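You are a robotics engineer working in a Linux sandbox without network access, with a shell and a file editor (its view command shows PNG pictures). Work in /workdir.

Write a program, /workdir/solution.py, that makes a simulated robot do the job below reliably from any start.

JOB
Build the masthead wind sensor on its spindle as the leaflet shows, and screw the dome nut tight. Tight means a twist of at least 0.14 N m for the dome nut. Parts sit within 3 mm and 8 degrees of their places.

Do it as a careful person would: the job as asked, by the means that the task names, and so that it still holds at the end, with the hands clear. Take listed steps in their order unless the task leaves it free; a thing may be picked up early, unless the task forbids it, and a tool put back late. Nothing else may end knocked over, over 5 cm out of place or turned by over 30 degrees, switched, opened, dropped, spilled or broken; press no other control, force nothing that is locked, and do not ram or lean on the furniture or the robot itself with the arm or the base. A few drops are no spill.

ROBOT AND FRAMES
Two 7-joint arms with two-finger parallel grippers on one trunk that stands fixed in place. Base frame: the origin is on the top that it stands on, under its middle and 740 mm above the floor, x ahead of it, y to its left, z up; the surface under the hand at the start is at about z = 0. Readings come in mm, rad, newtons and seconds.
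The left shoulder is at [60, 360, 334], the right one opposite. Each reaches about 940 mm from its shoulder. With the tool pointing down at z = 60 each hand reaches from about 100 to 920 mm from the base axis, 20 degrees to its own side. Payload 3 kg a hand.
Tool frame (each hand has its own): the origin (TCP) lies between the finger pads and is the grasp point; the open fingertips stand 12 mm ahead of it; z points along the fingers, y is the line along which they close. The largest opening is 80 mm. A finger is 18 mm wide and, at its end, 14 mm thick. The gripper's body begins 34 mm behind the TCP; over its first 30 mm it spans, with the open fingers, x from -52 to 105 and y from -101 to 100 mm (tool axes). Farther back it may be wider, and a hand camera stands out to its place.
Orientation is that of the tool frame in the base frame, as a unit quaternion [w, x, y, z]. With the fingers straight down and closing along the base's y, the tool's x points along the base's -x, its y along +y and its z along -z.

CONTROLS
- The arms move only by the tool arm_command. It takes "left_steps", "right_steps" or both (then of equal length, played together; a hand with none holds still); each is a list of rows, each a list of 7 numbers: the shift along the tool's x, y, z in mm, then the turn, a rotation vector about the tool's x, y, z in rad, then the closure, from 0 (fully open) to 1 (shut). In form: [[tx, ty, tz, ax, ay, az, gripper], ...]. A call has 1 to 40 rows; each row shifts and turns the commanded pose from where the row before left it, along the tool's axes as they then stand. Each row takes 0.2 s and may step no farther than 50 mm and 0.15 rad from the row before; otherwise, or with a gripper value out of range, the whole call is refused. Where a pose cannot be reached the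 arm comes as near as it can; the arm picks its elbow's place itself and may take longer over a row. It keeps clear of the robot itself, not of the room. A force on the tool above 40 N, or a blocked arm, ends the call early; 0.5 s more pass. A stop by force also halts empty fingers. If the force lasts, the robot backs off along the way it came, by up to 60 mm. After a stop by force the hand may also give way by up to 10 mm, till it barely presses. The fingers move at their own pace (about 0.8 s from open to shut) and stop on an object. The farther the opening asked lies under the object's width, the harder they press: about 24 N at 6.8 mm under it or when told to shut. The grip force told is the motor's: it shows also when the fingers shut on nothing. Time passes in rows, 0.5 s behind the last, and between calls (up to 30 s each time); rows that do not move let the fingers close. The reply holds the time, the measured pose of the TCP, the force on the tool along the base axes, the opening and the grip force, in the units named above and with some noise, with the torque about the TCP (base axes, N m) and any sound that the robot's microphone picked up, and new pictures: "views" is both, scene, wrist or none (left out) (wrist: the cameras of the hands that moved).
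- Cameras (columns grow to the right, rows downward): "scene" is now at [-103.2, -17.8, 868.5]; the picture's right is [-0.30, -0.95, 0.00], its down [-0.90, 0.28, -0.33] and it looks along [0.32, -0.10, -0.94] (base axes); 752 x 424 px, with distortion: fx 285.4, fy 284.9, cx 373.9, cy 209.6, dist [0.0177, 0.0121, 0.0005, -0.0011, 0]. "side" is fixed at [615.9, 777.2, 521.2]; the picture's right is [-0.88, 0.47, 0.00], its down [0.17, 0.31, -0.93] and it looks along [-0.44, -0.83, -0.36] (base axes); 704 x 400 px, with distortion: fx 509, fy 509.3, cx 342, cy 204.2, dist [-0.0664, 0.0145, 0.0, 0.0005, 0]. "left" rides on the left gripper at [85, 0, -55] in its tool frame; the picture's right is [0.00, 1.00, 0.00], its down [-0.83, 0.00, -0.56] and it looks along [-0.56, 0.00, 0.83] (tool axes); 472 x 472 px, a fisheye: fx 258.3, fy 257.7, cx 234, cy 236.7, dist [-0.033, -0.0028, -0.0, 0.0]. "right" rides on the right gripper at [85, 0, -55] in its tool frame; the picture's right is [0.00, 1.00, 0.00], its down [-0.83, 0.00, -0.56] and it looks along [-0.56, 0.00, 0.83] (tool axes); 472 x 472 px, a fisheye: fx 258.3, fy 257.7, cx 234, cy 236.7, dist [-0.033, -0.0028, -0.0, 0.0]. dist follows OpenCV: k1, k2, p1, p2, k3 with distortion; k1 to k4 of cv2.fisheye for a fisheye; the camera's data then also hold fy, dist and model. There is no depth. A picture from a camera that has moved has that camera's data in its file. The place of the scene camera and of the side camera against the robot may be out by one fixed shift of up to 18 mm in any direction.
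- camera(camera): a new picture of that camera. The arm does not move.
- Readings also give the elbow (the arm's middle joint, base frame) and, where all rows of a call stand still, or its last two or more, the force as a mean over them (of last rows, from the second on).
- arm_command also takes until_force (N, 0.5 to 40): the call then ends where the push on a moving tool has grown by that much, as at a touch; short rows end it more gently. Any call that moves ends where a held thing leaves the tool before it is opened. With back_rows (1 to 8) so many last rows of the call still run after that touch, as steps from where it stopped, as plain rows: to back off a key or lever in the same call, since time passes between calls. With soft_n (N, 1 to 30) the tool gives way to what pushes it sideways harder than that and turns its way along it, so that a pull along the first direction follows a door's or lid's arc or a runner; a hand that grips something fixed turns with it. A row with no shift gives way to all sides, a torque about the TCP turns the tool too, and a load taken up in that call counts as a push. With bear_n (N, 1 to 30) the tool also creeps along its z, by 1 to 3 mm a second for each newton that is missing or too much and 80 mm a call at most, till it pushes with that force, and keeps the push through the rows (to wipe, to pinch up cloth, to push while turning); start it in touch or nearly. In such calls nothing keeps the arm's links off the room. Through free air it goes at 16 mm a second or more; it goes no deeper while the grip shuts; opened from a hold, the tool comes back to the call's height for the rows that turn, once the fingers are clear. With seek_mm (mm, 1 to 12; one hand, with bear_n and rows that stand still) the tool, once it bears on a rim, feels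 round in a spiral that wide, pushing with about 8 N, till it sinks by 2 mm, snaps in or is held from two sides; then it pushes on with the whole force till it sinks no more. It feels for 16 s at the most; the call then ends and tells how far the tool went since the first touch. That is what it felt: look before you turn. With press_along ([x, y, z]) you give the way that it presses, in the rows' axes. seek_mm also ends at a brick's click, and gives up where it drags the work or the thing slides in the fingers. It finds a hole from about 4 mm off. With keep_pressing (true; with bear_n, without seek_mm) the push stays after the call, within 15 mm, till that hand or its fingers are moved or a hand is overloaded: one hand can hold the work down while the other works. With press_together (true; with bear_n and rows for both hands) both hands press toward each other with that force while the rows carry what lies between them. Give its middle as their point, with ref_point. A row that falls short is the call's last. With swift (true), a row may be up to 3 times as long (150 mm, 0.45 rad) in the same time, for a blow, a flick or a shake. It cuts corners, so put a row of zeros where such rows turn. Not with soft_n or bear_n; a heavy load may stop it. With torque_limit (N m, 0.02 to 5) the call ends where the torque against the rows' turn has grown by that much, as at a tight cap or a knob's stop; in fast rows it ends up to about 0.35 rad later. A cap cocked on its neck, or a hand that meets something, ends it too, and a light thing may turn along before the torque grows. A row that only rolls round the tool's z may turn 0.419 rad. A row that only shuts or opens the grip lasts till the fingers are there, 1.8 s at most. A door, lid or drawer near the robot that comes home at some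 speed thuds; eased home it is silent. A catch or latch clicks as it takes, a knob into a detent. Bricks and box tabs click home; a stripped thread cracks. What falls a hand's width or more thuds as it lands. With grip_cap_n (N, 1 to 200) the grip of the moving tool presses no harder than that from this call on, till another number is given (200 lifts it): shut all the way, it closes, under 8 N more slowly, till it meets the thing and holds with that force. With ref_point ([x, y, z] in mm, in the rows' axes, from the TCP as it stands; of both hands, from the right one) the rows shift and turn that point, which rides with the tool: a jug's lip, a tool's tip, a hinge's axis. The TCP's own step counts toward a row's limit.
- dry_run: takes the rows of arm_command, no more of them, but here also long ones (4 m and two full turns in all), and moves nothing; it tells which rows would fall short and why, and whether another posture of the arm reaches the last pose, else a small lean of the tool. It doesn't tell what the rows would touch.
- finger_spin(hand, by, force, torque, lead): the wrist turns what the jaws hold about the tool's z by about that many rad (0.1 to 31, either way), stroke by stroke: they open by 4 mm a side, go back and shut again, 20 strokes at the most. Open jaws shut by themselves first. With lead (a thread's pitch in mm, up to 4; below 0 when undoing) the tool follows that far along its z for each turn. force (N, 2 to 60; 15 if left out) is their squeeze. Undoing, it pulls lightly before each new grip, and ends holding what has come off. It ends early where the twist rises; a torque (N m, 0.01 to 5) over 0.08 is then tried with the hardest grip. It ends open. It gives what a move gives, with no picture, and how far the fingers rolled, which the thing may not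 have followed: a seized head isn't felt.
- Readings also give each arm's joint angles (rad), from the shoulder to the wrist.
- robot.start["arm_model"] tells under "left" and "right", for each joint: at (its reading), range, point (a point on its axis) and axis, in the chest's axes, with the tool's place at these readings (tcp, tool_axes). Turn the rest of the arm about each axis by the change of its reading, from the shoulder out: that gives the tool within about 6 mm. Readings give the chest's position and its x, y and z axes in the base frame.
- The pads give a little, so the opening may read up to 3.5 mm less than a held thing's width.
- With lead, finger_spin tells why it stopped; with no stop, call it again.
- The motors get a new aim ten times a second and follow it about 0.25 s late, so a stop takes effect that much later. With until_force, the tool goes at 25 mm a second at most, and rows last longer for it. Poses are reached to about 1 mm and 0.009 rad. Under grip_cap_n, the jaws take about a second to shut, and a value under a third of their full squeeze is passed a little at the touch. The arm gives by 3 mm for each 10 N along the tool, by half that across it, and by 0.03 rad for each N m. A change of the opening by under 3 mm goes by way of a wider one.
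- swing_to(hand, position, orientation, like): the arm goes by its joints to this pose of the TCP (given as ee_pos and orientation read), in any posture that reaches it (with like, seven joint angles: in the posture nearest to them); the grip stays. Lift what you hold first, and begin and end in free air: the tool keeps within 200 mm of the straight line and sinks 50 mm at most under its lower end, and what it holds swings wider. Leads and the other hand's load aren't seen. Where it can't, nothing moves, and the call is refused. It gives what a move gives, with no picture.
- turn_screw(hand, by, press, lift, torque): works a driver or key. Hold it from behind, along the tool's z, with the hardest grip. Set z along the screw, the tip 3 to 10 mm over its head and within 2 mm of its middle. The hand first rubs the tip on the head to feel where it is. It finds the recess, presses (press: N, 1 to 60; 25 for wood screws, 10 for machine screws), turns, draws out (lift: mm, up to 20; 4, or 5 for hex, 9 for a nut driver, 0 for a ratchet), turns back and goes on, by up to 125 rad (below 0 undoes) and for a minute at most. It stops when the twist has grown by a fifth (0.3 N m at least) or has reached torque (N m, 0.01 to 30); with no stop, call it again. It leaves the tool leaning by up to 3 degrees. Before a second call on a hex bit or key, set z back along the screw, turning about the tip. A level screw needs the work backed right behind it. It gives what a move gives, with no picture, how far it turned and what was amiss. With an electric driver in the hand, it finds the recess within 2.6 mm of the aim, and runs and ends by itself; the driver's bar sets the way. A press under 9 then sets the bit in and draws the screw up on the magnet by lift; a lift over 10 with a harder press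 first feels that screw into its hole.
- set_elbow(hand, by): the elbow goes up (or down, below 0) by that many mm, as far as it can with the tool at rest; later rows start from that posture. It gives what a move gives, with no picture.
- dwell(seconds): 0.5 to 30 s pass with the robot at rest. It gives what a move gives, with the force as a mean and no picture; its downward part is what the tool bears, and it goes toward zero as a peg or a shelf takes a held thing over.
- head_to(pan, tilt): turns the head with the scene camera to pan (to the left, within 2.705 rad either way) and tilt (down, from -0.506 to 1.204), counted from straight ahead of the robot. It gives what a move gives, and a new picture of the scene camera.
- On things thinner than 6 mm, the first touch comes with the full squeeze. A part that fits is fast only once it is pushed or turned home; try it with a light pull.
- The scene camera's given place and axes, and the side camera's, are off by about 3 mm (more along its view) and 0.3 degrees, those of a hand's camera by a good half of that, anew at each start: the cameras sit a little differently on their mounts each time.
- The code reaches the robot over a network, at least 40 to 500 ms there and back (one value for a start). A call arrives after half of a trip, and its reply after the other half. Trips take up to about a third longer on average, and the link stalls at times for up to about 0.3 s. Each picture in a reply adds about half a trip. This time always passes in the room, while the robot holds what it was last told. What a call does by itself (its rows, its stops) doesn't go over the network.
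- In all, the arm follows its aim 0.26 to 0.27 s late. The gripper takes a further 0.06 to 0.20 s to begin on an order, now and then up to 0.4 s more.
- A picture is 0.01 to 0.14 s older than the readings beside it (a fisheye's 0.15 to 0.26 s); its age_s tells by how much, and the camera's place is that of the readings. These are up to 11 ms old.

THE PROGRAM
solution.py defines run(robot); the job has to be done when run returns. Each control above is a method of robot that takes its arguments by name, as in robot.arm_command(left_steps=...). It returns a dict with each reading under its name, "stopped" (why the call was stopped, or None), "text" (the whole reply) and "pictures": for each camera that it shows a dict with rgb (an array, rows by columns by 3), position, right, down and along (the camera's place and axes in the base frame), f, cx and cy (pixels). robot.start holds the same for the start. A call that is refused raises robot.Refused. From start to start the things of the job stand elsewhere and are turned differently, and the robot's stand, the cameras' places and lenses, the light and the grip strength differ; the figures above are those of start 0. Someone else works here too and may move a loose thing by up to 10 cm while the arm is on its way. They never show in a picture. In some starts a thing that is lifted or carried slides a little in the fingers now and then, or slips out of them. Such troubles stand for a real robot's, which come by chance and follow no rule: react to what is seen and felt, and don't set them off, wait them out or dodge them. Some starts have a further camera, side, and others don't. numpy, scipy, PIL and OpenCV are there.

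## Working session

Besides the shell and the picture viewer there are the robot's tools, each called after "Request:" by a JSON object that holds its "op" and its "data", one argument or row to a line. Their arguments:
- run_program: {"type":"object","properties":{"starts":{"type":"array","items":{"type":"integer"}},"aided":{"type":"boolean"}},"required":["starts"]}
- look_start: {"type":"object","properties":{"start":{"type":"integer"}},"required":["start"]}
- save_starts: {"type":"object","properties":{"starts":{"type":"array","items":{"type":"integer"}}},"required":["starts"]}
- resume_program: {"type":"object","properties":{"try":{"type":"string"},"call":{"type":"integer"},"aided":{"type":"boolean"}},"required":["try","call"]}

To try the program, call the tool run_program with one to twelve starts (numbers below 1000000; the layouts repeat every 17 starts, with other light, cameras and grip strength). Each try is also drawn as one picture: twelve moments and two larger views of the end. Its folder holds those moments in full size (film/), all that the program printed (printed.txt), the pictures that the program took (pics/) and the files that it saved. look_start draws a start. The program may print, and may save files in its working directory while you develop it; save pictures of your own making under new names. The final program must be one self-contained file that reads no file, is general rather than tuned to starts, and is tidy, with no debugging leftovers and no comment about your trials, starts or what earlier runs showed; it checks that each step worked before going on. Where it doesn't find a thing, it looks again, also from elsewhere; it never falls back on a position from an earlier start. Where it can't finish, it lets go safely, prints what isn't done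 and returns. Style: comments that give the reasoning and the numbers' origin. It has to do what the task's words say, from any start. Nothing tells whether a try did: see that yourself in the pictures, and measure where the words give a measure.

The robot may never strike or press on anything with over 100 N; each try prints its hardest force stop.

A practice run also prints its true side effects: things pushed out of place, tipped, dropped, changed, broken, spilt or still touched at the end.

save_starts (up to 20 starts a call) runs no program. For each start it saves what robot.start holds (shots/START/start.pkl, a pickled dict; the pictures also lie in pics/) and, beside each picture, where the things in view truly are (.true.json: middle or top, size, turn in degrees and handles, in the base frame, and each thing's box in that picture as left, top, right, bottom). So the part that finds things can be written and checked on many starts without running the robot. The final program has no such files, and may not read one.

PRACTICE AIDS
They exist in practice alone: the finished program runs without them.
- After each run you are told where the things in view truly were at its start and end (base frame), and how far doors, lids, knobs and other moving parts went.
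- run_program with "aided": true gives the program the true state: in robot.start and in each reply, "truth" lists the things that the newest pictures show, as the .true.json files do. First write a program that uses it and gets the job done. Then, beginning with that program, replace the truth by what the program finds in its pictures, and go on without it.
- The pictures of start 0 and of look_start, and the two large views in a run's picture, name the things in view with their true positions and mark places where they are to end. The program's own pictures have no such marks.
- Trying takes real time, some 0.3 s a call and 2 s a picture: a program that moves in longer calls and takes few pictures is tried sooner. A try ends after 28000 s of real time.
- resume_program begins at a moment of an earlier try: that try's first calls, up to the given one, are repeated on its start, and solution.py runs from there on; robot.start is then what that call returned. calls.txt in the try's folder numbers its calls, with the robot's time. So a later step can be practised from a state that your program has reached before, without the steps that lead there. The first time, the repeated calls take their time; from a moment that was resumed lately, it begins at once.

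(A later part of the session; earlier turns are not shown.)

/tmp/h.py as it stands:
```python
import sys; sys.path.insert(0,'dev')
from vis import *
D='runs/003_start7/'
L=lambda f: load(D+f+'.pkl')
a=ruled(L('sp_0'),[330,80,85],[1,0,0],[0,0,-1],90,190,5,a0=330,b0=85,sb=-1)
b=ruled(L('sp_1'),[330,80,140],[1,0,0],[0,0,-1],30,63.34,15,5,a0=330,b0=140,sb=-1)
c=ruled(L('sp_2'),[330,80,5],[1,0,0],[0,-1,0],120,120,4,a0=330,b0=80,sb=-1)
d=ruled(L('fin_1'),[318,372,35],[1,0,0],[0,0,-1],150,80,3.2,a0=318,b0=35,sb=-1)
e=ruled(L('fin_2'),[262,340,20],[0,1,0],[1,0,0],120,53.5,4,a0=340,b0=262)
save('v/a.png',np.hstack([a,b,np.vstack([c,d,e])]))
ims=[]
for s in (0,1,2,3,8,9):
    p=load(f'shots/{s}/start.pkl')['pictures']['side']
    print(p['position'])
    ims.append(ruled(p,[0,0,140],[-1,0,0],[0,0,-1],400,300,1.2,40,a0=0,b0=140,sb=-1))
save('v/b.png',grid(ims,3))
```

```bash
cd /workdir; cat src/c_sight.py
```

```text
# ---------------------------------------------------------------------------------------------
# The gripper's own shape (tool frame), measured with the other hand's camera
# ---------------------------------------------------------------------------------------------
DOWN = np.diag([-1., 1., -1., 1.])
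CAMERA = pose(np.array([[0, 1, 0], [-0.8268, 0, -0.5624], [-0.5624, 0, 0.8268]]).T, (85, 0, -55))


def hand_boxes(opening):
    """Middles and half sizes of the boxes that make up a gripper."""
    w = opening / 2
    boxes = [((-19, 19), (-103, 103), (-107, -34)),                                # body
             ((-44, 44), (-44, 44), (-160, -92)), ((-20, 20), (-103, 103), (-150, -107)),   # flange, handle
             ((-53, -19), (-16, 16), (-83, -42)),                                  # the box on its back
             ((19, 50), (-5, 5), (-97, -79)), ((50, 80), (-5, 5), (-86, -68)),     # the camera's strut
             ((73, 110), (-14, 14), (-88, -49))]                                   # the camera
    for s in (1, -1):                                                              # a finger, from its pad up
        boxes += [((-9, 9), (s * w, s * (w + 14)), (-9, 12)), ((-10, 10), (s * (w + 8), s * (w + 21)), (-16, -4)),
                  ((-10.5, 10.5), (s * (w + 12), s * (w + 27)), (-34, -14))]
    boxes = np.array(boxes, float)
    return boxes.mean(2), np.abs(boxes[..., 1] - boxes[..., 0]) / 2


def hand_hides(T, opening, eye, points, grow=0.):
    mid, half = hand_boxes(opening)
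    a, b = apply(inv(T), eye), apply(inv(T), points)
    keep = (np.abs(a - mid) > half + 6).any(1)          # a camera isn't hidden by its own housing
    d = (b - a)[:, None] + 1e-9
    t1, t2 = (mid[keep] - half[keep] - grow - a) / d, (mid[keep] + half[keep] + grow - a) / d
    enter, leave = np.minimum(t1, t2).max(2), np.maximum(t1, t2).min(2)
    return ((enter < leave) & (leave > 0) & (enter < 1)).any(1)


def eye_pose(point, azimuth, elevation, distance, roll=0.):
    """The tool pose from which the hand's camera looks at the point along that way (degrees)."""
    a, e = rad(azimuth), rad(elevation)
    look, right = np.array([np.cos(a) * np.cos(e), np.sin(a) * np.cos(e), -np.sin(e)]), np.array([-np.sin(a), np.cos(a), 0])
    return pose(np.stack([right, np.cross(look, right), look], 1), point - distance * look) @ turn(EZ, roll) @ inv(CAMERA)


# ---------------------------------------------------------------------------------------------
# Fitting shapes to the edges in the hand cameras' pictures
# ---------------------------------------------------------------------------------------------
class View:
    def __init__(self, picture, mount, seat, grippers, links=()):
        self.rgb, self.grippers, self.links = np.ascontiguousarray(picture['rgb']), grippers, links
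        self.mount, self.seat, self.T = mount, seat, mount @ twist(seat)
        self.focal, self.centre = np.array([picture['f'], picture['fy']]), np.array([picture['cx'], picture['cy']])
        self.dist = np.asarray(picture['dist'], float)
        # Grey parts are as bright as the bench, so colour differences count as edges too.
        r, g, b = np.moveaxis(self.rgb.astype(np.float32) / 255, 2, 0)
        self.tones = np.dstack([(r + g + b) / 3, 1.5 * (g - (r + b) / 2), r - b])

    def lens(self, P):
        r = np.hypot(P[..., 0], P[..., 1]) + 1e-9
        theta = np.arctan2(r, P[..., 2])
        gain = theta * np.polyval([*self.dist[3::-1], 1], theta ** 2) / r
        return P[..., :2] * gain[..., None] * self.focal + self.centre

    def project(self, points):
        return self.lens(apply(inv(self.T), points))

    def shows(self, points, blockers=()):
        """Which points are inside the fisheye's circle and not behind an arm or a known thing."""
        uv, eye = self.project(points), self.T[:3, 3]
        ok = (norm(uv - self.centre, axis=1) < 0.56 * len(self.rgb)) & (uv > 5).all(1) & (uv < len(self.rgb) - 6).all(1)
        for T, opening in self.grippers:
            ok[ok] = ~hand_hides(T, opening, eye, points[ok], 0.7)
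        sight = points - eye
        for middle, radius in self.links:       # the balls round the links are a little too large
            along = np.clip(sight @ (middle - eye) / (sight * sight).sum(1), 0, 1)
            ok &= norm(eye + along[:, None] * sight - middle, axis=1) > 0.85 * radius
        for shape, T in blockers:
            for solid in shape.solids:
                ok[ok] = ~solid.hides(apply(inv(T), eye), apply(inv(T), points[ok]))
        return ok

    def colours(self):
        """How far each pixel has each of the kit's colours (0 to 1). Log ratios against the green bench
        close by cancel shade and colour cast. The bounds lie between the values measured on the things."""
        def ramp(x, zero, one):
            return np.clip((x - zero) / (one - zero), 0, 1)

        def blur(image):
            small = cv2.resize(image, None, fx=0.25, fy=0.25, interpolation=cv2.INTER_AREA)
            return cv2.resize(sum(w * cv2.GaussianBlur(small, (0, 0), s) for s, w in ((1.5, 1), (5, 0.1), (15, 0.01))), image.shape[::-1])
        r, g, b = np.moveaxis(np.log(cv2.GaussianBlur(self.rgb.astype(np.float32), (0, 0), 0.7) + 8), 2, 0)
        green, warm, light = g - (r + b) / 2, r - b, (r + g + b) / 3
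        likely = (green > 0.07) & (green < 0.35) & (np.abs(warm) < 0.4) & (light > 3.6)
        usual = np.median(np.c_[green[likely], warm[likely]], 0) if likely.sum() > 2000 else (0.14, 0.)
        green = green / np.float32(usual[0])
        bench = np.exp(-((green - 1) / 0.3) ** 2) * (np.abs(warm - usual[1]) < 0.3) * (light > 3.5) + np.float32(1e-6)
        warm, light = [x - blur(x * bench) / blur(bench) for x in (warm, light)]
        plain = ramp(green, 0.7, 0.45) * ramp(warm, 0.35, 0.2) * ramp(warm, -0.8, -0.55)
        return {'bench': ramp(green, 0.45, 0.75) * ramp(green, 1.8, 1.5) * ramp(np.abs(warm), 0.35, 0.2) * ramp(light, -1.2, -0.9),
                'plain': plain, 'black': ramp(light, -0.5, -0.9) * ramp(green, 1.1, 0.7) * ramp(np.abs(warm), 0.7, 0.5),
                'grey': plain * ramp(light, -1.3, -0.7) * np.maximum(ramp(light, 0.5, 0.25), ramp(warm, -0.01, -0.06)),
                'white': plain * ramp(light, 0.1, 0.4) * ramp(warm, -0.12, -0.05), 'blue': ramp(warm, -0.55, -0.9),
                'yellow': ramp(warm, 0.25, 0.6) * ramp(green, 1., 1.6), 'orange': ramp(warm, 0.3, 0.7) * ramp(green, 0.3, -0.2),
                'wood': ramp(warm, 0.25, 0.45) * ramp(green, -0.3, 0.1) * ramp(green, 1.6, 1.2)}


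def read(image, uv):
    uv = uv.astype(np.float32)
    return cv2.remap(image, uv[..., 0], uv[..., 1], cv2.INTER_CUBIC, borderMode=cv2.BORDER_REPLICATE)


class Edges:
    """For each edge sample of a shape, the edges of a picture within `reach` px across it."""

    def __init__(self, view, shape, T, reach, blockers):
        i = shape.edges_seen(apply(inv(T), view.T[:3, 3]))
        i = i[view.shows(apply(T, shape.points[i]), blockers)]
        self.count = len(i)
        if not self.count:
            return
        C = inv(view.T) @ T
        self.P = apply(C, shape.points[i])
        uv = view.lens(self.P)
        slope = np.stack([view.lens(self.P + 0.01 * e) - uv for e in np.eye(3)], 2) / 0.01
        step, outward = [np.einsum('nij,nj->ni', slope, v[i] @ C[:3, :3].T) for v in (shape.step, shape.outward)]
        along = unit(step)
        across = along[:, ::-1] * [-1, 1]
        across *= np.where((outward * across).sum(1) < 0, -1, 1)[:, None]
        self.pull = np.einsum('ni,nij->nj', across, slope)      # px across the edge for each mm
        self.span, self.owner = np.minimum(norm(step, axis=1), 4), shape.owner[i]
        offsets = np.arange(-reach - 1.5, reach + 1.6, 0.5)
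        line = uv[:, None] + offsets[:, None] * across[:, None]
        profile = sum(read(view.tones, line + a * along[:, None]) for a in (-1.2, 0, 1.2)) / 3
        rise = profile[:, 3:] - profile[:, :-3]
        size = norm(rise, axis=2)
        a, b, c = size[:, :-2], size[:, 1:-1], size[:, 2:]
        self.at = offsets[1:-4] + 0.75 + 0.25 * np.clip((a - c) / np.minimum(a - 2 * b + c, -1e-9), -1, 1)
        # A step counts against the brightness around it, so that black parts and shade aren't lost.
        contrast = b / (0.12 + (profile[:, 4:-1, 0] + profile[:, 1:-4, 0]) / 2)
        peak = (b >= a) & (b > c) & (~shape.hole[i, None] | (rise[:, 1:-1, 0] > 0))
        self.sure = peak * contrast ** 2 / (contrast ** 2 + 0.07 ** 2)
        self.worth = self.sure * (0.35 + 0.65 * np.minimum(contrast / 0.35, 1))

    def choose(self, moved, spread):
        """Each sample's distance to its likeliest edge, and that edge's weight."""
        miss = self.at - moved[:, None]
        like = self.worth / (1 + (miss / spread) ** 2) ** 2
        best = np.arange(self.count), like.argmax(1)
        return miss[best], like[best] * self.span / 2

    def support(self, moved):
        return (self.sure * np.exp(-0.5 * ((self.at - moved[:, None]) / 0.9) ** 2)).max(1)


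COARSE = ((10, 4.), (7, 2.5), (4, 1.5), (2, 0.8))       # (search reach, tolerance) in px, round by round
FINE = ((4, 1.5), (2, 0.8), (2, 0.6))


def fit(shape, T, views, sigma, rounds=COARSE, blockers=(), camera=None, axes=np.eye(3)):
    """Refine the pose T, which is believed to within sigma (mm along the three axes, degrees round
    them). Returns the pose and the share of the shape's edges that the pictures bear out. With
    `camera` (a 6-vector, changed in place) the camera's seat on its hand is fitted as well."""
    # The seat is off by about 2 mm (more along the view) and 0.2 degrees.
    weight = np.diag(1 / np.r_[sigma[:3], rad(sigma[3:]), [2, 2, 3, *rad([0.2] * 3)] if camera is not None else [1e-6] * 6] ** 2)
    for corner in (np.s_[:3, :3], np.s_[3:6, 3:6]):
        weight[corner] = axes @ weight[corner] @ axes.T
    first, mid, score = T, apply(T, shape.mid), 0.
    for reach, spread in rounds:
        centre, found = apply(T, shape.mid), []
        for view in views:
            if camera is not None:
                view.T = view.mount @ twist(camera)
            e = Edges(view, shape, T, reach, blockers)
            if e.count:
                pull = e.pull @ view.T[:3, :3].T
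                found.append((e, np.c_[pull, np.cross(apply(view.T, e.P) - centre, pull), -e.pull, -np.cross(e.P, e.pull)]))
        if sum(e.count for e, _ in found) < 15:
            return T, 0.
        drift = np.r_[centre - mid, rotvec(T[:3, :3] @ first[:3, :3].T), np.zeros(6) if camera is None else camera]
        x = np.zeros(12)
        for _ in range(6):
            H, g = weight, -weight @ (drift + x)
            for e, J in found:
                miss, w = e.choose(J @ x, spread)
                H, g = H + J.T @ (J * w[:, None]), g + J.T @ (w * miss)
            x = x + np.linalg.solve(H, g)
        T = shift(*x[:3]) @ about(centre, pose(rot(x[3:6]))) @ T
        if camera is not None:
            camera += x[6:]
        score = sum(e.support(J @ x) @ e.span for e, J in found) / sum(e.span.sum() for e, _ in found)
    return T, score


def evidence(shape, T, views, blockers):
    """The length of edge (px) that the pictures bear out, beyond the 30 % that any pose gets by chance.
    Unlike the share, it doesn't favour a pose that hides most of the shape."""
    return sum((e.support(np.zeros(e.count)) - 0.3) @ e.span for e in (Edges(v, shape, T, 2, blockers) for v in views) if e.count)


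def best_fit(shape, guesses, views, sigma, blockers=(), rounds=COARSE, axes=np.eye(3)):
    T = max((fit(shape, G, views, sigma, rounds, blockers, axes=axes)[0] for G in guesses), key=lambda T: evidence(shape, T, views, blockers))
    return fit(shape, T, views, sigma, FINE, blockers, axes=axes)


# ---------------------------------------------------------------------------------------------
# Finding things: the pictures' colours are laid out on a plan of the bench, and a thing's
# outline from above is tried at every place and turn
# ---------------------------------------------------------------------------------------------
class BenchPlan:
    CELL = 2.

    def __init__(self, views, low, high, blockers=()):
        self.views, self.low, self.blockers, self.layers = views, np.asarray(low, float), blockers, {}
        self.grid = np.dstack(np.meshgrid(*[np.arange(a, b, self.CELL) for a, b in zip(low, high)]))
        self.free = np.ones(self.grid.shape[:2], np.float32)        # not taken up by a known thing
        for x, y, radius in ((0, 0, 58), (60, 360, 82), (60, -360, 82)):      # the camera stand and the arms' feet
            self.free *= norm(self.grid - (x, y), axis=2) > radius

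    def layer(self, colour, height):
        """The colour's share at that height. Near and steep views count most: they smear least."""
        height = 8 * round(height / 8)
        if height not in self.layers:
            P = np.dstack([self.grid, np.full(self.free.shape, height)]).astype(np.float32)
            coarse, seen = P[2::4, 2::4], []
            for view in self.views:
                d = view.T[:3, 3] - coarse
                weight = view.shows(coarse.reshape(-1, 3), self.blockers).reshape(d.shape[:2]) * (300 * d[..., 2] / (d * d).sum(2)) ** 3
                seen.append((view, view.project(P), cv2.resize(weight.astype(np.float32), self.free.shape[::-1])))
            total = sum(w for _, _, w in seen) + 1e-4
            self.layers[height] = functools.cache(lambda c: sum(read(view.colours[c], uv) * w for view, uv, w in seen) / total)
        return self.free * self.layers[height](colour)

    def outline(self, solids, T, size, origin):
        mask = np.zeros(size, np.uint8)
        for solid in solids:
            corners = (apply(T, solid.corners)[:, :2] - origin) / self.CELL
            cv2.fillConvexPoly(mask, cv2.convexHull(np.round(16 * corners).astype(np.int32)), 1, shift=4)
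        return mask

    def take_out(self, shape, T):
        self.free *= 1 - self.outline(shape.solids, T, self.free.shape, self.low)

    def candidates(self, solids, rest, turns, count):
        """The best (score, pose) of a thing that rests so: by the share of each solid's colour within
        its outline, less that share in a rim 8 mm wide. Bench in the rim counts for it."""
        corners, groups = np.vstack([apply(rest, s.corners) for s in solids]), {}
        n, height = int(norm(corners[:, :2], axis=1).max() / self.CELL) + 6, (corners[:, 2].min() + corners[:, 2].max()) / 2
        for solid in solids:
            if not solid.flat:
                groups.setdefault(solid.colour, []).append(solid)
        scores = np.zeros((len(turns), *self.free.shape), np.float32)
        for colour, group in groups.items():
            layer = self.layer(colour, height) - 0.5 * self.layer('bench', height)
            for score, a in zip(scores, turns):
                masks = np.array([self.outline([s], turn(EZ, a) @ rest, (2 * n + 1,) * 2, -n * self.CELL) for s in group])
                wide, near = [cv2.dilate(masks.max(0), cv2.getStructuringElement(cv2.MORPH_ELLIPSE, (w, w))) for w in (9, 3)]
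                kernel = (masks / masks.sum((1, 2), keepdims=True)).mean(0) - (wide - near) / (wide - near).sum()
                score += cv2.filter2D(layer, -1, kernel.astype(np.float32), borderType=cv2.BORDER_CONSTANT) / len(groups)
        found = []
        for _ in range(count):
            k, row, column = np.unravel_index(scores.argmax(), scores.shape)
            found.append((scores[k, row, column] / 1.5, shift(*self.grid[row, column], 0) @ turn(EZ, turns[k]) @ rest))
            # The next one has to lie 20 mm or 40 degrees from this one.
            scores[np.abs(wrap(np.asarray(turns) - turns[k])) < 40, max(0, row - 10):row + 11, max(0, column - 10):column + 11] = -1
        return found
```

```bash
cd /workdir; cat dev/ed.py; cat dev/lg.sh; cat exp/x16.py; cat exp/common.py; cat build.py; grep -h -A1 "^spin\|spin " runs/030_start66/log.txt | cut -c1-330 | head -40
```

```text
def sub(f, a, b):
    f = '/workdir/src/' + f if '/' not in f else f
    s = open(f).read(); assert s.count(a) == 1, (f, s.count(a), a); open(f, 'w').write(s.replace(a, b))
def between(f, a, b, new):
    """replace from the start of a up to the start of b"""
    f = '/workdir/src/' + f if '/' not in f else f
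    s = open(f).read(); i = s.index(a); j = s.index(b, i) if b else len(s); open(f, 'w').write(s[:i] + new + s[j:])
#!/bin/bash
# short log: lg.sh run [pattern to drop]
grep -v "${2:-^rotor\|^held\|^hover\|^shut}" /workdir/runs/$1/log.txt | grep -v 'the force on the tool changed by as much\|^  File\|^    ' | sed 's/np.float64//g; s/array//g' | cut -c1-${3:-200}
main, Plain = run, Builder
def run(robot):
    global Builder
    jobs = []
    class Builder(Plain):
        def __init__(s, r): Plain.__init__(s, r); jobs.append(s)
    with logged():
        try:
            main(Spy(robot))
        finally:
            flush('last'); checkpoint(jobs[0], 'end')
        job = jobs[0]
        print('truth', [(t['name'], t['centre'], t['yaw'], t['tilt']) for t in job.robot.truth or []])
        if os.environ.get('X') or os.getcwd().endswith(STRIP): strip_test(job)
    print('calls', job.robot.n, 'clock', job.robot.last['clock'], 'loose', [p.name for p in job.loose_parts()], 'twist', job.twist, os.getcwd()[-14:])
STRIP = ('start51',)
def strip_test(job):
    nut = job.parts['dome nut']
    if not nut.mounted: return
    pick = next(filter(job.works, job.picks(nut)[:10])); arm = pick.arm
    job.take(nut, pick); arm.part = None
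    for k in range(40):
        job.move(arm, arm.aim @ turn(EZ, 1.5)); print('strip', k, arm.torque, job.robot.last.get('sound'), truth_of(job, 'dome nut'))
        if job.robot.last.get('sound') or abs(arm.torque[2]) > 1.5: break
    job.grip(arm, 50); job.back_out(arm)
import contextlib, traceback, json
def resume(robot, path):
    return restore(Builder, robot, '/workdir/runs/' + path)
@contextlib.contextmanager
def logged():
    out = open('log.txt', 'w', buffering=1)
    try:
        with contextlib.redirect_stdout(out): yield
    except Exception:
        traceback.print_exc(file=out); print(traceback.format_exc()[-600:])
    out.close()
def peek(job, arm, point, az, el, d=(130, 160, 200), skip=('spindle',)):
    job.vantage(arm, point, lambda a, e, dd, r: (abs(wrap(a - az)) + 2 * abs(e - el) + dd / 3) / 20, d, skip)
    return job.pictures(arm)[0]
#!/usr/bin/env python3
"""build.py final -> solution.py from src only; build.py exp/x.py -> src + harness + experiment; also writes dev/S.py"""
import sys, glob
src = '\n'.join(open(f).read().rstrip('\n') + '\n\n' for f in sorted(glob.glob('/workdir/src/*.py'))).rstrip('\n') + '\n'
dev = src + '\n' + open('/workdir/dev/h.py').read()
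open('/workdir/dev/S.py', 'w').write(dev)
if len(sys.argv) > 1:
    open('/workdir/solution.py', 'w').write(''.join(l for l in src.splitlines(True) if not l.rstrip().endswith('#D')) if sys.argv[1] == 'final' else dev + '\n' + ''.join(open(f).read() for f in sys.argv[1:]))
[410] spin left t 887.5 [319.7  79.7 162. ] F [-0.9  0.5 -0.3] Tq [-0.01, 0.0, 0.03] open 53.6 0.1 
6.301 [{'centre': [320.0, 80.0, 153.0], 'yaw': -178.0, 'tilt': 0}] [{'centre': [320.0, 80.0, 122.0], 'yaw': -177.0, 'tilt': 0}] [{'centre': [320.0, 80.0, 77.0], 'yaw': 90.0, 'tilt': 0}]
[412] spin left t 919.7 [319.9  79.9 160.4] F [ 0.2 -0.2 -0.4] Tq [0.0, 0.01, 0.0] open 52.8 0.0 
6.301 [{'centre': [320.0, 80.0, 152.0], 'yaw': -180.0, 'tilt': 0}] [{'centre': [320.0, 80.0, 122.0], 'yaw': -177.0, 'tilt': 0}] [{'centre': [320.0, 80.0, 77.0], 'yaw': 90.0, 'tilt': 0}]
[414] spin left t 952.2 [319.7  80.  159.2] F [0.4 0.6 0.3] Tq [-0.01, 0.0, -0.01] open 53.8 0.0 
6.301 [{'centre': [320.0, 80.0, 151.0], 'yaw': 179.0, 'tilt': 0}] [{'centre': [320.0, 80.0, 122.0], 'yaw': -177.0, 'tilt': 0}] [{'centre': [320.0, 80.0, 77.0], 'yaw': 90.0, 'tilt': 0}]
[416] spin left t 985.2 [319.9  80.1 158.1] F [-0.7  0.3 -0.1] Tq [-0.01, 0.0, -0.02] open 53.7 0.1 
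6.301 [{'centre': [320.0, 80.0, 150.0], 'yaw': 179.0, 'tilt': 0}] [{'centre': [320.0, 80.0, 122.0], 'yaw': -177.0, 'tilt': 0}] [{'centre': [320.0, 80.0, 77.0], 'yaw': 90.0, 'tilt': 0}]
[418] spin left t 1017.4 [320.   80.1 156.3] F [-0.4 -0.5 -0.1] Tq [0.01, -0.03, -0.01] open 53.7 0.0 
6.301 [{'centre': [320.0, 80.0, 148.0], 'yaw': 177.0, 'tilt': 0}] [{'centre': [320.0, 80.0, 122.0], 'yaw': -177.0, 'tilt': 0}] [{'centre': [320.0, 80.0, 77.0], 'yaw': 90.0, 'tilt': 0}]
   [420] finger_spin stopped: the twist at the wrist rose to the torque asked for
[420] spin left t 1058.5 [320.1  80.4 154.3] F [-0.6 -0.7  0.7] Tq [-0.03, 0.0, 0.03] open 53.7 0.0 the twist at the wrist rose to the torque asked for
5.48 [{'centre': [320.0, 80.0, 147.0], 'yaw': -174.0, 'tilt': 0}] [{'centre': [320.0, 80.0, 122.0], 'yaw': -177.0, 'tilt': 0}] [{'centre': [320.0, 80.0, 77.0], 'yaw': 90.0, 'tilt': 0}]
```

```bash
cd /workdir; cat dev/t8.py; grep -h "twists" runs/030_*/log.txt | cut -c1-300; grep -h "Setback" runs/030_*/log.txt | cut -c1-200
```

```text
"""offline: every kind x rest at random places; simulate the mount loop"""
import sys; sys.path.insert(0, '/workdir/dev')
from t4 import *
import io, contextlib
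def desc(s):
    G = s.T @ s.grasp.T; return f'{s.arm.name[0]}{s.cost:.1f}(l{angle(G[:3, 2], -EZ):.0f} w{s.grasp.width:.0f})'
class Dry(Builder):
    def fetch(s, part, plan): s.cur = part; s.story.append(('' if part is s.target else part.name + ':') + desc(plan.pick) + ('>' if plan.meeting else '-') + desc(plan.setting))
    def set_down(s, setting): s.set_part(s.cur, setting.T); s.story[-1] += ' aside'
    def shove(s, part, start, push): s.set_part(part, shift(*push[:3, 3] * 0.8) @ part.T); s.story.append('shove ' + desc(start))
    def insert(s, part, setting): s.record(part, setting.T)
    def release(s, arm, part): pass
    def locate(s, part): part.sure = True; return True
    def recover(s): pass
def scene(n, name):
    job = setup(n); job.__class__ = Dry; job.robot.Refused = Setback
    job.headings['vane hub'] = 90; job.reserve()
    for k in KIT[:KIT.index(name)]: job.record(job.parts[k], job.places_for(job.parts[k])[0][0])
    return job
def trial(job, part, tries=6):
    job.story, job.target = [], part; out = io.StringIO(); t0 = time.process_time()
    with contextlib.redirect_stdout(out): ok = job.persist(job.mount, part, tries=tries)
    return ok, ' | '.join(job.story) + ' ' + ' '.join(sorted({l for l in out.getvalue().splitlines() if l.startswith('Setback')})) + f' [{time.process_time() - t0:.0f}s]'
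def drop(job, part, k, rng, near):
    while True:
        xy = job.base[:2, 3] + rng.uniform(-near, near, 2) if near else rng.uniform((150, -400), (560, 400))
        T = shift(*xy, 0) @ turn(EZ, rng.uniform(0, 360)) @ RESTS[part.kind][k]
        P = apply(T, part.shape.cloud); pts, m, tree = job.room.cloud((part.name,))
        if tree.query(P)[0].min() > 4 and norm(xy - job.base[:2, 3]) > 50 and xy[0] > 130 and xy[0] < 560:
            L = apply(inv(job.fixtures[0][1]), P)
            if not ((L[:, 0] > 0) & (np.abs(L[:, 1]) < 210)).any(): return T
if __name__ == '__main__':
    seed, count, near = map(int, sys.argv[1:4]); rng = np.random.default_rng(seed)
    names = sys.argv[4:] or ['vane hub', 'nose weight', 'tail fin', 'spacer collar', 'cup hub', 'cup arm 3', 'dome nut']
    for it in range(count):
        for name in names:
            kind = name.rstrip(' 123')
            for k in range(kind == 'tail fin', len(RESTS[kind])):
                n = int(rng.integers(17)); job = scene(n, name); part = job.parts[name]
                job.set_part(part, drop(job, part, k, rng, near)); at = part.middle[:2].round(); rel = (part.middle - job.base[:3, 3])[:2].round()
                T0 = part.T; ok, story = trial(job, part, 5)
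                print('ok  ' if ok else 'FAIL', f'L{n:<2d} {name:13s} rest{k} at {at} rel {rel}', story, flush=True)
                if not ok: pickle.dump((n, name, T0), open(f'/workdir/dev/fail_{seed}_{it}_{kind[:4]}{k}.pkl', 'wb'))
twists [np.float64(0.14), np.float64(0.61)] [{'centre': [220.0, -20.0, 147.0], 'yaw': -31.0, 'tilt': 0}] [{'centre': [220.0, -20.0, 122.0], 'yaw': -60.0, 'tilt': 0}] [{'centre': [220.0, -20.0, 77.0], 'yaw': 92.0, 'tilt': 0}]
twists [np.float64(0.05), np.float64(0.02), np.float64(0.05), np.float64(0.02), np.float64(0.0), np.float64(0.0), np.float64(0.01), np.float64(0.07), np.float64(0.02), np.float64(0.01), np.float64(0.01), np.float64(0.09), np.float64(0.06), np.float64(0.03), np.float64(0.06), np.float64(0.01), np.flo
twists [np.float64(0.01), np.float64(0.04), np.float64(0.01), np.float64(0.01), np.float64(0.04), np.float64(0.02), np.float64(0.01), np.float64(0.02), np.float64(0.02), np.float64(0.01), np.float64(0.02), np.float64(0.02), np.float64(0.04), np.float64(0.01), np.float64(0.01), np.float64(0.01), np.f
twists [np.float64(0.02), np.float64(0.02), np.float64(0.02), np.float64(0.0), np.float64(0.01), np.float64(0.04), np.float64(0.03), np.float64(0.01), np.float64(0.0), np.float64(0.04), np.float64(0.03), np.float64(0.02), np.float64(0.01), np.float64(0.02), np.float64(0.02), np.float64(0.0), np.floa
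twists [np.float64(0.01), np.float64(0.02), np.float64(0.03), np.float64(0.0), np.float64(0.01), np.float64(0.02), np.float64(0.01), np.float64(0.01), np.float64(0.03), np.float64(0.01), np.float64(0.01), np.float64(0.05), np.float64(0.02), np.float64(0.01), np.float64(0.02), np.float64(0.03), np.fl
twists [np.float64(0.08), np.float64(0.16), np.float64(0.22), np.float64(0.22), np.float64(0.2), np.float64(0.25), np.float64(0.21), np.float64(0.2), np.float64(0.42)] [{'centre': [270.0, 30.0, 147.0], 'yaw': -47.0, 'tilt': 0}] [{'centre': [270.0, 30.0, 122.0], 'yaw': -180.0, 'tilt': 0}] [{'centre':
twists [np.float64(0.26), np.float64(0.25), np.float64(0.2), np.float64(0.36)] [{'centre': [270.0, 130.0, 147.0], 'yaw': -56.0, 'tilt': 0}] [{'centre': [270.0, 130.0, 122.0], 'yaw': 57.0, 'tilt': 0}] [{'centre': [270.0, 130.0, 77.0], 'yaw': 72.0, 'tilt': 0}]
twists [np.float64(0.24), np.float64(0.25), np.float64(0.59)] [{'centre': [320.0, 80.0, 147.0], 'yaw': -177.0, 'tilt': 0}] [{'centre': [320.0, 80.0, 122.0], 'yaw': -177.0, 'tilt': 0}] [{'centre': [320.0, 80.0, 77.0], 'yaw': 90.0, 'tilt': 0}]
Setback: the cup arm 2 slipped out of the fingers.
Setback: the cup arm 2 is not where it was.
Setback: the fingers did not close on the cup arm 2 as planned.
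Setback: the cup arm 2 slipped out of the fingers.
Setback: the fingers did not close on the cup arm 2 as planned.
Setback: the cup arm 2 slipped out of the fingers.
Setback: stopped (left hand): the held thing left the tool; the commanded pose is now the measured one.
Setback: the cup arm 3 sits too badly in the fingers to be passed on.
Setback: the dome nut does not get tight.
Setback: the cup arm 2 sits too badly in the fingers to be passed on.
Setback: the cup arm 2 slipped out of the fingers.
Setback: the left arm cannot go down from this posture.
```

```bash
cd /workdir; for r in 030_start55 030_start65; do echo == $r; grep -n "spin\|twists\|Setback\|placed dome" runs/$r/log.txt | sed 's/np.float64//g' | cut -c1-260 | tail -32; done; grep -h "finger_spin" runs/030_start55/calls.txt | head -12 | cut -c1-250
```

```text
== 030_start55
82:Setback: the cup arm 2 slipped out of the fingers.
85:Setback: the cup arm 2 is not where it was.
89:Setback: the fingers did not close on the cup arm 2 as planned.
94:Setback: the cup arm 2 slipped out of the fingers.
97:Setback: the fingers did not close on the cup arm 2 as planned.
102:Setback: the cup arm 2 slipped out of the fingers.
104:Setback: stopped (left hand): the held thing left the tool; the commanded pose is now the measured one.
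126:Setback: the cup arm 3 sits too badly in the fingers to be passed on.
152:   [660] finger_spin stopped: the force on the tool passed its limit at 40 N (the readings are from after the stop); the commanded pose is now the measured one
153:[660] spin right t 1508.0 [270.4  29.9 162.4] F [ 0.   1.  -0.7] Tq [-0.03, -0.02, -0.03] open 35.0 15.9 the force on the tool passed its limit at 40 N (the readings are from after the stop); the commanded pose is now the measured one
155:twists [(0.05), (0.02), (0.05), (0.02), (0.0), (0.0), (0.01), (0.07), (0.02), (0.01), (0.01), (0.09), (0.06), (0.03), (0.06), (0.01), (0.01), (0.02), (0.05), (0.0)] [{'centre': [270.0, 30.0, 154.0], 'yaw': 79.0, 'tilt': 0}] [{'centre': [270.0, 30.0, 122.0]
156:twists [(0.01), (0.04), (0.01), (0.01), (0.04), (0.02), (0.01), (0.02), (0.02), (0.01), (0.02), (0.02), (0.04), (0.01), (0.01), (0.01), (0.05), (0.04), (0.01), (0.07)] [{'centre': [270.0, 30.0, 154.0], 'yaw': 48.0, 'tilt': 0}] [{'centre': [270.0, 30.0, 122
157:twists [(0.02), (0.02), (0.02), (0.0), (0.01), (0.04), (0.03), (0.01), (0.0), (0.04), (0.03), (0.02), (0.01), (0.02), (0.02), (0.0), (0.03), (0.03), (0.01), (0.02)] [{'centre': [270.0, 30.0, 154.0], 'yaw': 19.0, 'tilt': 0}] [{'centre': [270.0, 30.0, 122.0]
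158:twists [(0.01), (0.02), (0.03), (0.0), (0.01), (0.02), (0.01), (0.01), (0.03), (0.01), (0.01), (0.05), (0.02), (0.01), (0.02), (0.03), (0.01), (0.01), (0.01), (0.01)] [{'centre': [270.0, 30.0, 154.0], 'yaw': 28.0, 'tilt': 0}] [{'centre': [270.0, 30.0, 122.
159:Setback: the dome nut does not get tight.
162:placed dome nut d=[-0.05 -0.2   6.97] r=[-0.1  0.1 -0.5] 0.71
166:[772] spin right t 1672.1 [270.2  29.9 162.6] F [-0.4  0.1 -0.3] Tq [-0.02, -0.04, -0.01] open 54.5 0.0 
168:[774] spin right t 1704.2 [270.   29.9 161.3] F [ 0.3  0.3 -0.1] Tq [0.0, -0.03, -0.03] open 54.5 0.1 
170:[776] spin right t 1736.2 [270.1  29.9 159.7] F [ 0.6  0.7 -0.6] Tq [0.01, 0.01, -0.01] open 54.5 0.1 
172:[778] spin right t 1768.0 [270.   29.9 157.5] F [-1.   0.3  0.4] Tq [-0.03, -0.01, 0.01] open 54.5 0.1 
174:[780] spin right t 1799.6 [270.5  30.2 155.8] F [ 0.2 -0.6  0.4] Tq [-0.02, 0.05, -0.02] open 54.4 0.1 
176:   [782] finger_spin stopped: the twist at the wrist rose to the torque asked for
177:[782] spin right t 1827.1 [271.   29.9 155.8] F [ 0.4 -0.2  0.1] Tq [-0.02, -0.01, 0.02] open 54.8 0.1 the twist at the wrist rose to the torque asked for
179:twists [(0.08), (0.16), (0.22), (0.22), (0.2), (0.25), (0.21), (0.2), (0.42)] [{'centre': [270.0, 30.0, 147.0], 'yaw': -47.0, 'tilt': 0}] [{'centre': [270.0, 30.0, 122.0], 'yaw': -180.0, 'tilt': 0}] [{'centre': [270.0, 30.0, 77.0], 'yaw': 93.0, 'tilt': 0}]
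183:placed dome nut d=[-0.05  0.02  0.15] r=[-0.1 -0.   0.3] 0.71
== 030_start65
80:Setback: the cup arm 2 sits too badly in the fingers to be passed on.
82:Setback: the cup arm 2 slipped out of the fingers.
127:[490] spin right t 1177.7 [269.9 130.  161.8] F [0.4 0.  0.1] Tq [0.03, -0.01, -0.02] open 54.3 0.0 
129:[492] spin right t 1209.5 [269.9 130.  160.8] F [ 0.  -0.6  0.4] Tq [0.01, 0.02, 0.01] open 54.0 0.0 
131:[494] spin right t 1241.2 [269.8 130.  159.6] F [-0.3  1.  -0.1] Tq [0.0, -0.02, 0.02] open 54.0 0.0 
133:[496] spin right t 1272.8 [270.2 130.2 158.3] F [-0.2 -0.3 -0.2] Tq [0.02, 0.0, -0.01] open 54.0 0.1 
135:[498] spin right t 1303.5 [269.8 129.4 156.6] F [ 0.5  0.2 -0.8] Tq [0.02, 0.0, 0.0] open 54.3 0.1 
137:   [500] finger_spin stopped: the twist at the wrist rose to the torque asked for
138:[500] spin right t 1341.9 [270.  130.1 154.9] F [ 0.5 -1.  -0.5] Tq [-0.01, -0.03, -0.02] open 53.6 0.1 the twist at the wrist rose to the torque asked for
140:twists [(0.26), (0.25), (0.2), (0.36)] [{'centre': [270.0, 130.0, 147.0], 'yaw': -56.0, 'tilt': 0}] [{'centre': [270.0, 130.0, 122.0], 'yaw': 57.0, 'tilt': 0}] [{'centre': [270.0, 130.0, 77.0], 'yaw': 72.0, 'tilt': 0}]
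144:placed dome nut d=[0.09 0.21 0.08] r=[ 0.  -0.2 -0.9] 0.66
659 1508.0 s finger_spin
771 1672.1 s finger_spin
773 1704.2 s finger_spin
775 1736.2 s finger_spin
777 1768.0 s finger_spin
779 1799.6 s finger_spin
781 1827.1 s finger_spin
```

```bash
cd /workdir; cat dev/h.py | head -120; grep -h "stopped" runs/0[23]*/log.txt | sed 's/\[[0-9]*\]//; s/[0-9.]* N/N/g' | sort | uniq -c | sort -rn | cut -c1-260 | head -30
```

```text
# dev harness, appended after the src pieces
import pickle, time, sys, os, copy
from PIL import Image
np.set_printoptions(precision=2, suppress=True, linewidth=170)
class Spy:
    """counts calls, keeps the last reply"""
    def __init__(s, robot, n=0): s.r, s.n, s.start, s.Refused, s.last, s.truth = robot, n, robot.start, robot.Refused, robot.start, robot.start.get('truth')
    def __getattr__(s, k):
        f = getattr(s.r, k)
        def g(**kw):
            s.n += 1
            r = f(**kw)
            if 'clock' in r: s.last = r
            if r.get('truth'): s.truth = r['truth']
            if r.get('stopped'): print('   [%d] %s stopped: %s' % (s.n, k, r['stopped']))
            if 'sound' in r and r['sound']: print('   [%d] sound: %s' % (s.n, r['sound']))
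            return r
        return g
def checkpoint(job, tag):
    r = job.robot
    ref = lambda v: ('part', v.name) if isinstance(v, Part) else v
    d = {k: v for k, v in job.__dict__.items() if k not in ('parts', 'room', 'arms', 'left', 'right', 'robot', 'dbgviews', 'fixtures')}
    d['_fix'] = [T for _, T in job.fixtures]
    d['_parts'] = [{k: ref(v) for k, v in p.__dict__.items() if k != 'shape'} for p in job.parts.values()]
    d['_things'] = job.room.things
    d['_arms'] = [{k: ref(v) for k, v in a.__dict__.items() if k != 'other'} for a in job.arms]
    d['_n'] = r.n
    pickle.dump(d, open(f'ck_{tag}.pkl', 'wb'))
    print(f'== checkpoint {tag} at call {r.n} clock {r.last.get("clock")}', flush=True)
def restore(cls, robot, path):
    d = pickle.load(open(path, 'rb')); job = cls.__new__(cls)
    job.room = Room(); job.room.things = d.pop('_things'); job.parts = {}
    for pd in d.pop('_parts'):
        p = Part(pd['name']); p.__dict__.update(pd); job.parts[p.name] = p
    job.fixtures = list(zip([LEAFLET] + RACKS[::-1], d.pop('_fix', [])))
    arms = []
    for ad in d.pop('_arms'):
        a = Arm.__new__(Arm); a.claim = None; a.trail = []; a.__dict__.update(ad); arms.append(a)
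    for o in arms + list(job.parts.values()):
        for k, v in list(o.__dict__.items()):
            if isinstance(v, tuple) and len(v) == 2 and isinstance(v[0], str) and v[0] == 'part': setattr(o, k, job.parts[v[1]])
    job.arms = job.left, job.right = arms; arms[0].other, arms[1].other = arms[1], arms[0]
    job.robot = Spy(robot, d.pop('_n')) if robot is not None else None; job.__dict__.update(d)
    return job
def truth_pose(t):
    c = shift(*t['centre']) @ turn(EZ, t['yaw']); n = t['name']
    if n == 'cup arm': return c @ turn(EY, -14) @ turn(EX, 88) @ shift(-28.7, 5.5, -4)
    if n == 'nose weight': return c @ turn(EY, 16.5) @ shift(-24, 0, 1.2) if t['tilt'] < 45 else c @ turn(EX, 90) @ shift(-24, 0, 1.2)
    if n == 'tail fin': return c @ turn(EY, 2.3) @ shift(-58.3, 0, -9.5)
    return shift(*t['centre'][:2], t['foot_top_z'][0]) @ turn(EZ, t['yaw'])
def truth_survey(job, truth):
    T = {t['name']: t for t in truth}; f = np.array(T['tail fin']['centre'], float)
    B = np.array([f[0] + 2, f[1] - 292, 0]); job.set_base(shift(*B))
    job.room.put('racks', B + np.vstack([box_cloud((-73, -48), (207, 310), (0, 24), 5), box_cloud((-33, -8), (-352, -188), (0, 24), 5)]), 2)
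    L = T['leaflet']; TL = shift(*L['centre'][:2], 0) @ turn(EZ, L['yaw'] + 90)
    P = box_cloud((0, 10), (-210, 210), (0, 265), 14); P[:, 0] += -97 + P[:, 2] * 0.47
    job.room.put('leaflet', apply(TL, np.vstack([P, box_cloud((-60, 97), (-180, 180), (0, 10), 30)])), 10)
    k = 0
    for t in truth:
        if t['name'] == 'leaflet': continue
        n = t['name']
        if n == 'cup arm': k += 1; n += f' {k}'
        job.parts[n] = Part(n); job.parts[n].sure = True; job.set_part(job.parts[n], truth_pose(t))
def overlay(view, items, centre=None, fov=130, n=480, g=0.65):
    """virtual pinhole crop around centre with model edges"""
    if centre is None: centre = apply(items[0][1], items[0][0].mid)
    eye = view.T[:3, 3]; a = unit(centre - eye); up = EZ if abs(a[2]) < 0.97 else -view.T[:3, 1]
    r = unit(np.cross(a, up)); d = np.cross(a, r); s = n / fov; D = norm(centre - eye)
    t = (np.arange(n) + .5) / s - fov / 2
    m = view.project(centre + t[None, :, None] * r + t[:, None, None] * d)
    im = (255 * (read(view.rgb, m) / 255.) ** g).astype(np.uint8).copy()
    for (shape, T), col in zip(items, [(255, 0, 255), (0, 255, 255), (255, 255, 0), (0, 255, 0)] * 4):
        i = shape.edges_seen(apply(inv(T), eye)); P = apply(T, shape.points[i]); P = P[view.shows(P)] - eye
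        P = P * (D / (P @ a))[:, None]
        for x, y in zip((P @ r + fov / 2) * s, (P @ d + fov / 2) * s):
            if 0 <= x < n and 0 <= y < n: im[int(y), int(x)] = col; im[int(y), min(int(x) + 1, n - 1)] = col
    return im
def sheet(f, ims, n=3):
    ims = list(ims)
    while len(ims) % n and len(ims) > n: ims.append(np.zeros_like(ims[0]))
    Image.fromarray(np.vstack([np.hstack(ims[i:i + n]) for i in range(0, len(ims), n)])).save(f)
def keep(tag, **kw):
    def slim(v):
        if isinstance(v, View): d = dict(v.__dict__); d.pop('tones', None); d.pop('colours', None); return ('view', d)
        if isinstance(v, (list, tuple)): return [slim(x) for x in v]
        if isinstance(v, Shape): return ('shape', next((k for k, s in SHAPES.items() if s is v), 'base'))
        return v
    pickle.dump({k: slim(v) for k, v in kw.items()}, open(tag + '.pkl', 'wb'))
def unkeep(f):
    def fat(v):
        if isinstance(v, tuple) and v[0] == 'view':
            d = v[1]
            w = View(dict(rgb=d['rgb'], f=d['focal'][0], fy=d['focal'][1], cx=d['centre'][0], cy=d['centre'][1], dist=d['dist']), d['mount'], d.get('seat', np.zeros(6)), d['grippers'], d.get('links', ()))
            w.T = d['T']; return w
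        if isinstance(v, tuple) and v[0] == 'shape': return SHAPES.get(v[1], BASE)
        if isinstance(v, list): return [fat(x) for x in v]
        return v
    return {k: fat(v) for k, v in pickle.load(open(f, 'rb')).items()}
def show(job, arm, tag=''):
    r = job.robot.last
    print(f'[{job.robot.n}]', tag, arm.name, 't', r['clock'], arm.T[:3, 3].round(1), 'F', arm.force, 'Tq', r[arm.name + '_torque'], 'open', arm.opening, r[arm.name + '_grip_force'], r['stopped'] or '', flush=True)
def diff(A, B):
    return f'd={(A[:3, 3] - B[:3, 3]).round(2)} r={deg(rotvec(A[:3, :3] @ B[:3, :3].T)).round(1)}'
def truth_of(job, name):
    return [{k: t[k] for k in ('centre', 'yaw', 'tilt')} for t in job.robot.truth or [] if t['name'] == name]

def err(p, truth):
    G = min((truth_pose(t) for t in truth if t['name'] == p.kind), key=lambda G: norm(apply(G, p.shape.mid) - p.middle))
    r = angle(G[:3, 2], p.T[:3, 2]) if p.kind in ROUND else deg(norm(rotvec(G[:3, :3].T @ p.T[:3, :3])))
    return norm(apply(G, p.shape.mid) - p.middle), r
SNAPS = []
def snap(job, tag, views, items):
    if job.robot is None: return
    SNAPS.extend(overlay(v, items, None, 130, 320) for v in views)
    if os.environ.get('KEEP', '1') == '1': keep(f'v{job.robot.n:04d}_{tag}', vs=views, items=[[s, T] for s, T in items], parts={p.name: p.T for p in job.parts.values()}, base=job.base)
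def flush(name):
    if SNAPS: sheet(name + '.png', SNAPS, 5); SNAPS.clear()

def dump(job, tag, views):
    if job.robot is not None and hasattr(job.robot, 'n'):
     29     arm_command stopped: stopped in row 10 (right hand): the force on the tool changed by as much as was asked; the commanded pose now lies on the row's line, as far along as the tool got
     19     arm_command stopped: stopped in row 16 (left hand): the force on the tool changed by as much as was asked; the commanded pose now lies on the row's line, as far along as the tool got
     17     arm_command stopped: stopped in row 4 (left hand): it sank and bears again, or is held from two sides; the commanded pose is now the measured one
     16     arm_command stopped: stopped in row 3 (right hand): the force on the tool changed by as much as was asked; the commanded pose now lies on the row's line, as far along as the tool got
     14 Setback: stopped (left hand): the force on the tool passed its limit at N (the readings are from after the stop); the commanded pose is now the measured one.
     14     swing_to stopped: stopped (left hand): the force on the tool passed its limit at N (the readings are from after the stop); the commanded pose is now the measured one
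     14     arm_command stopped: stopped in row 10 (left hand): the force on the tool changed by as much as was asked; the commanded pose now lies on the row's line, as far along as the tool got
      9     arm_command stopped: stopped in row 3 (left hand): the force on the tool changed by as much as was asked; the commanded pose now lies on the row's line, as far along as the tool got
      8     arm_command stopped: stopped in row 27 (left hand): the force on the tool changed by as much as was asked; the commanded pose now lies on the row's line, as far along as the tool got
      8     arm_command stopped: stopped in row 16 (right hand): the force on the tool changed by as much as was asked; the commanded pose now lies on the row's line, as far along as the tool got
      7     arm_command stopped: stopped in row 4 (right hand): the force on the tool changed by as much as was asked; the commanded pose now lies on the row's line, as far along as the tool got
      6     finger_spin stopped: the twist at the wrist rose to the torque asked for
      6     arm_command stopped: stopped in row 6 (right hand): the force on the tool changed by as much as was asked; the commanded pose now lies on the row's line, as far along as the tool got
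      6     arm_command stopped: stopped in row 4 (right hand): it sank and bears again, or is held from two sides; the commanded pose is now the measured one
      6     arm_command stopped: stopped in row 15 (left hand): the force on the tool changed by as much as was asked; the commanded pose now lies on the row's line, as far along as the tool got
      6     arm_command stopped: stopped in row 14 (left hand): the force on the tool changed by as much as was asked; the commanded pose now lies on the row's line, as far along as the tool got
      5     swing_to stopped: stopped (left hand): the held thing left the tool; the commanded pose is now the measured one
      5     arm_command stopped: stopped in row 6 (left hand): the force on the tool changed by as much as was asked; the commanded pose now lies on the row's line, as far along as the tool got
      5     arm_command stopped: stopped in row 29 (left hand): the force on the tool changed by as much as was asked; the commanded pose now lies on the row's line, as far along as the tool got
      4     arm_command stopped: stopped in row 8 (left hand): the force on the tool changed by as much as was asked; the commanded pose now lies on the row's line, as far along as the tool got
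      4     arm_command stopped: stopped in row 22 (left hand): the force on the tool changed by as much as was asked; the commanded pose now lies on the row's line, as far along as the tool got
      4     arm_command stopped: stopped in row 18 (right hand): the force on the tool changed by as much as was asked; the commanded pose now lies on the row's line, as far along as the tool got
      4     arm_command stopped: stopped in row 18 (left hand): the force on the tool changed by as much as was asked; the commanded pose now lies on the row's line, as far along as the tool got
      3     arm_command stopped: stopped in row 29 (right hand): the force on the tool changed by as much as was asked; the commanded pose now lies on the row's line, as far along as the tool got
      3     arm_command stopped: stopped in row 28 (right hand): the force on the tool changed by as much as was asked; the commanded pose now lies on the row's line, as far along as the tool got
      3     arm_command stopped: stopped in row 28 (left hand): the force on the tool changed by as much as was asked; the commanded pose now lies on the row's line, as far along as the tool got
      3     arm_command stopped: stopped in row 2 (left hand): the force on the tool changed by as much as was asked; the commanded pose now lies on the row's line, as far along as the tool got
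      3     arm_command stopped: stopped in row 11 (left hand): the force on the tool changed by as much as was asked; the commanded pose now lies on the row's line, as far along as the tool got
      2     arm_command stopped: stopped in row 9 (right hand): the force on the tool changed by as much as was asked; the commanded pose now lies on the row's line, as far along as the tool got
      2     arm_command stopped: stopped in row 8 (right hand): the force on the tool changed by as much as was asked; the commanded pose now lies on the row's line, as far along as the tool got
```

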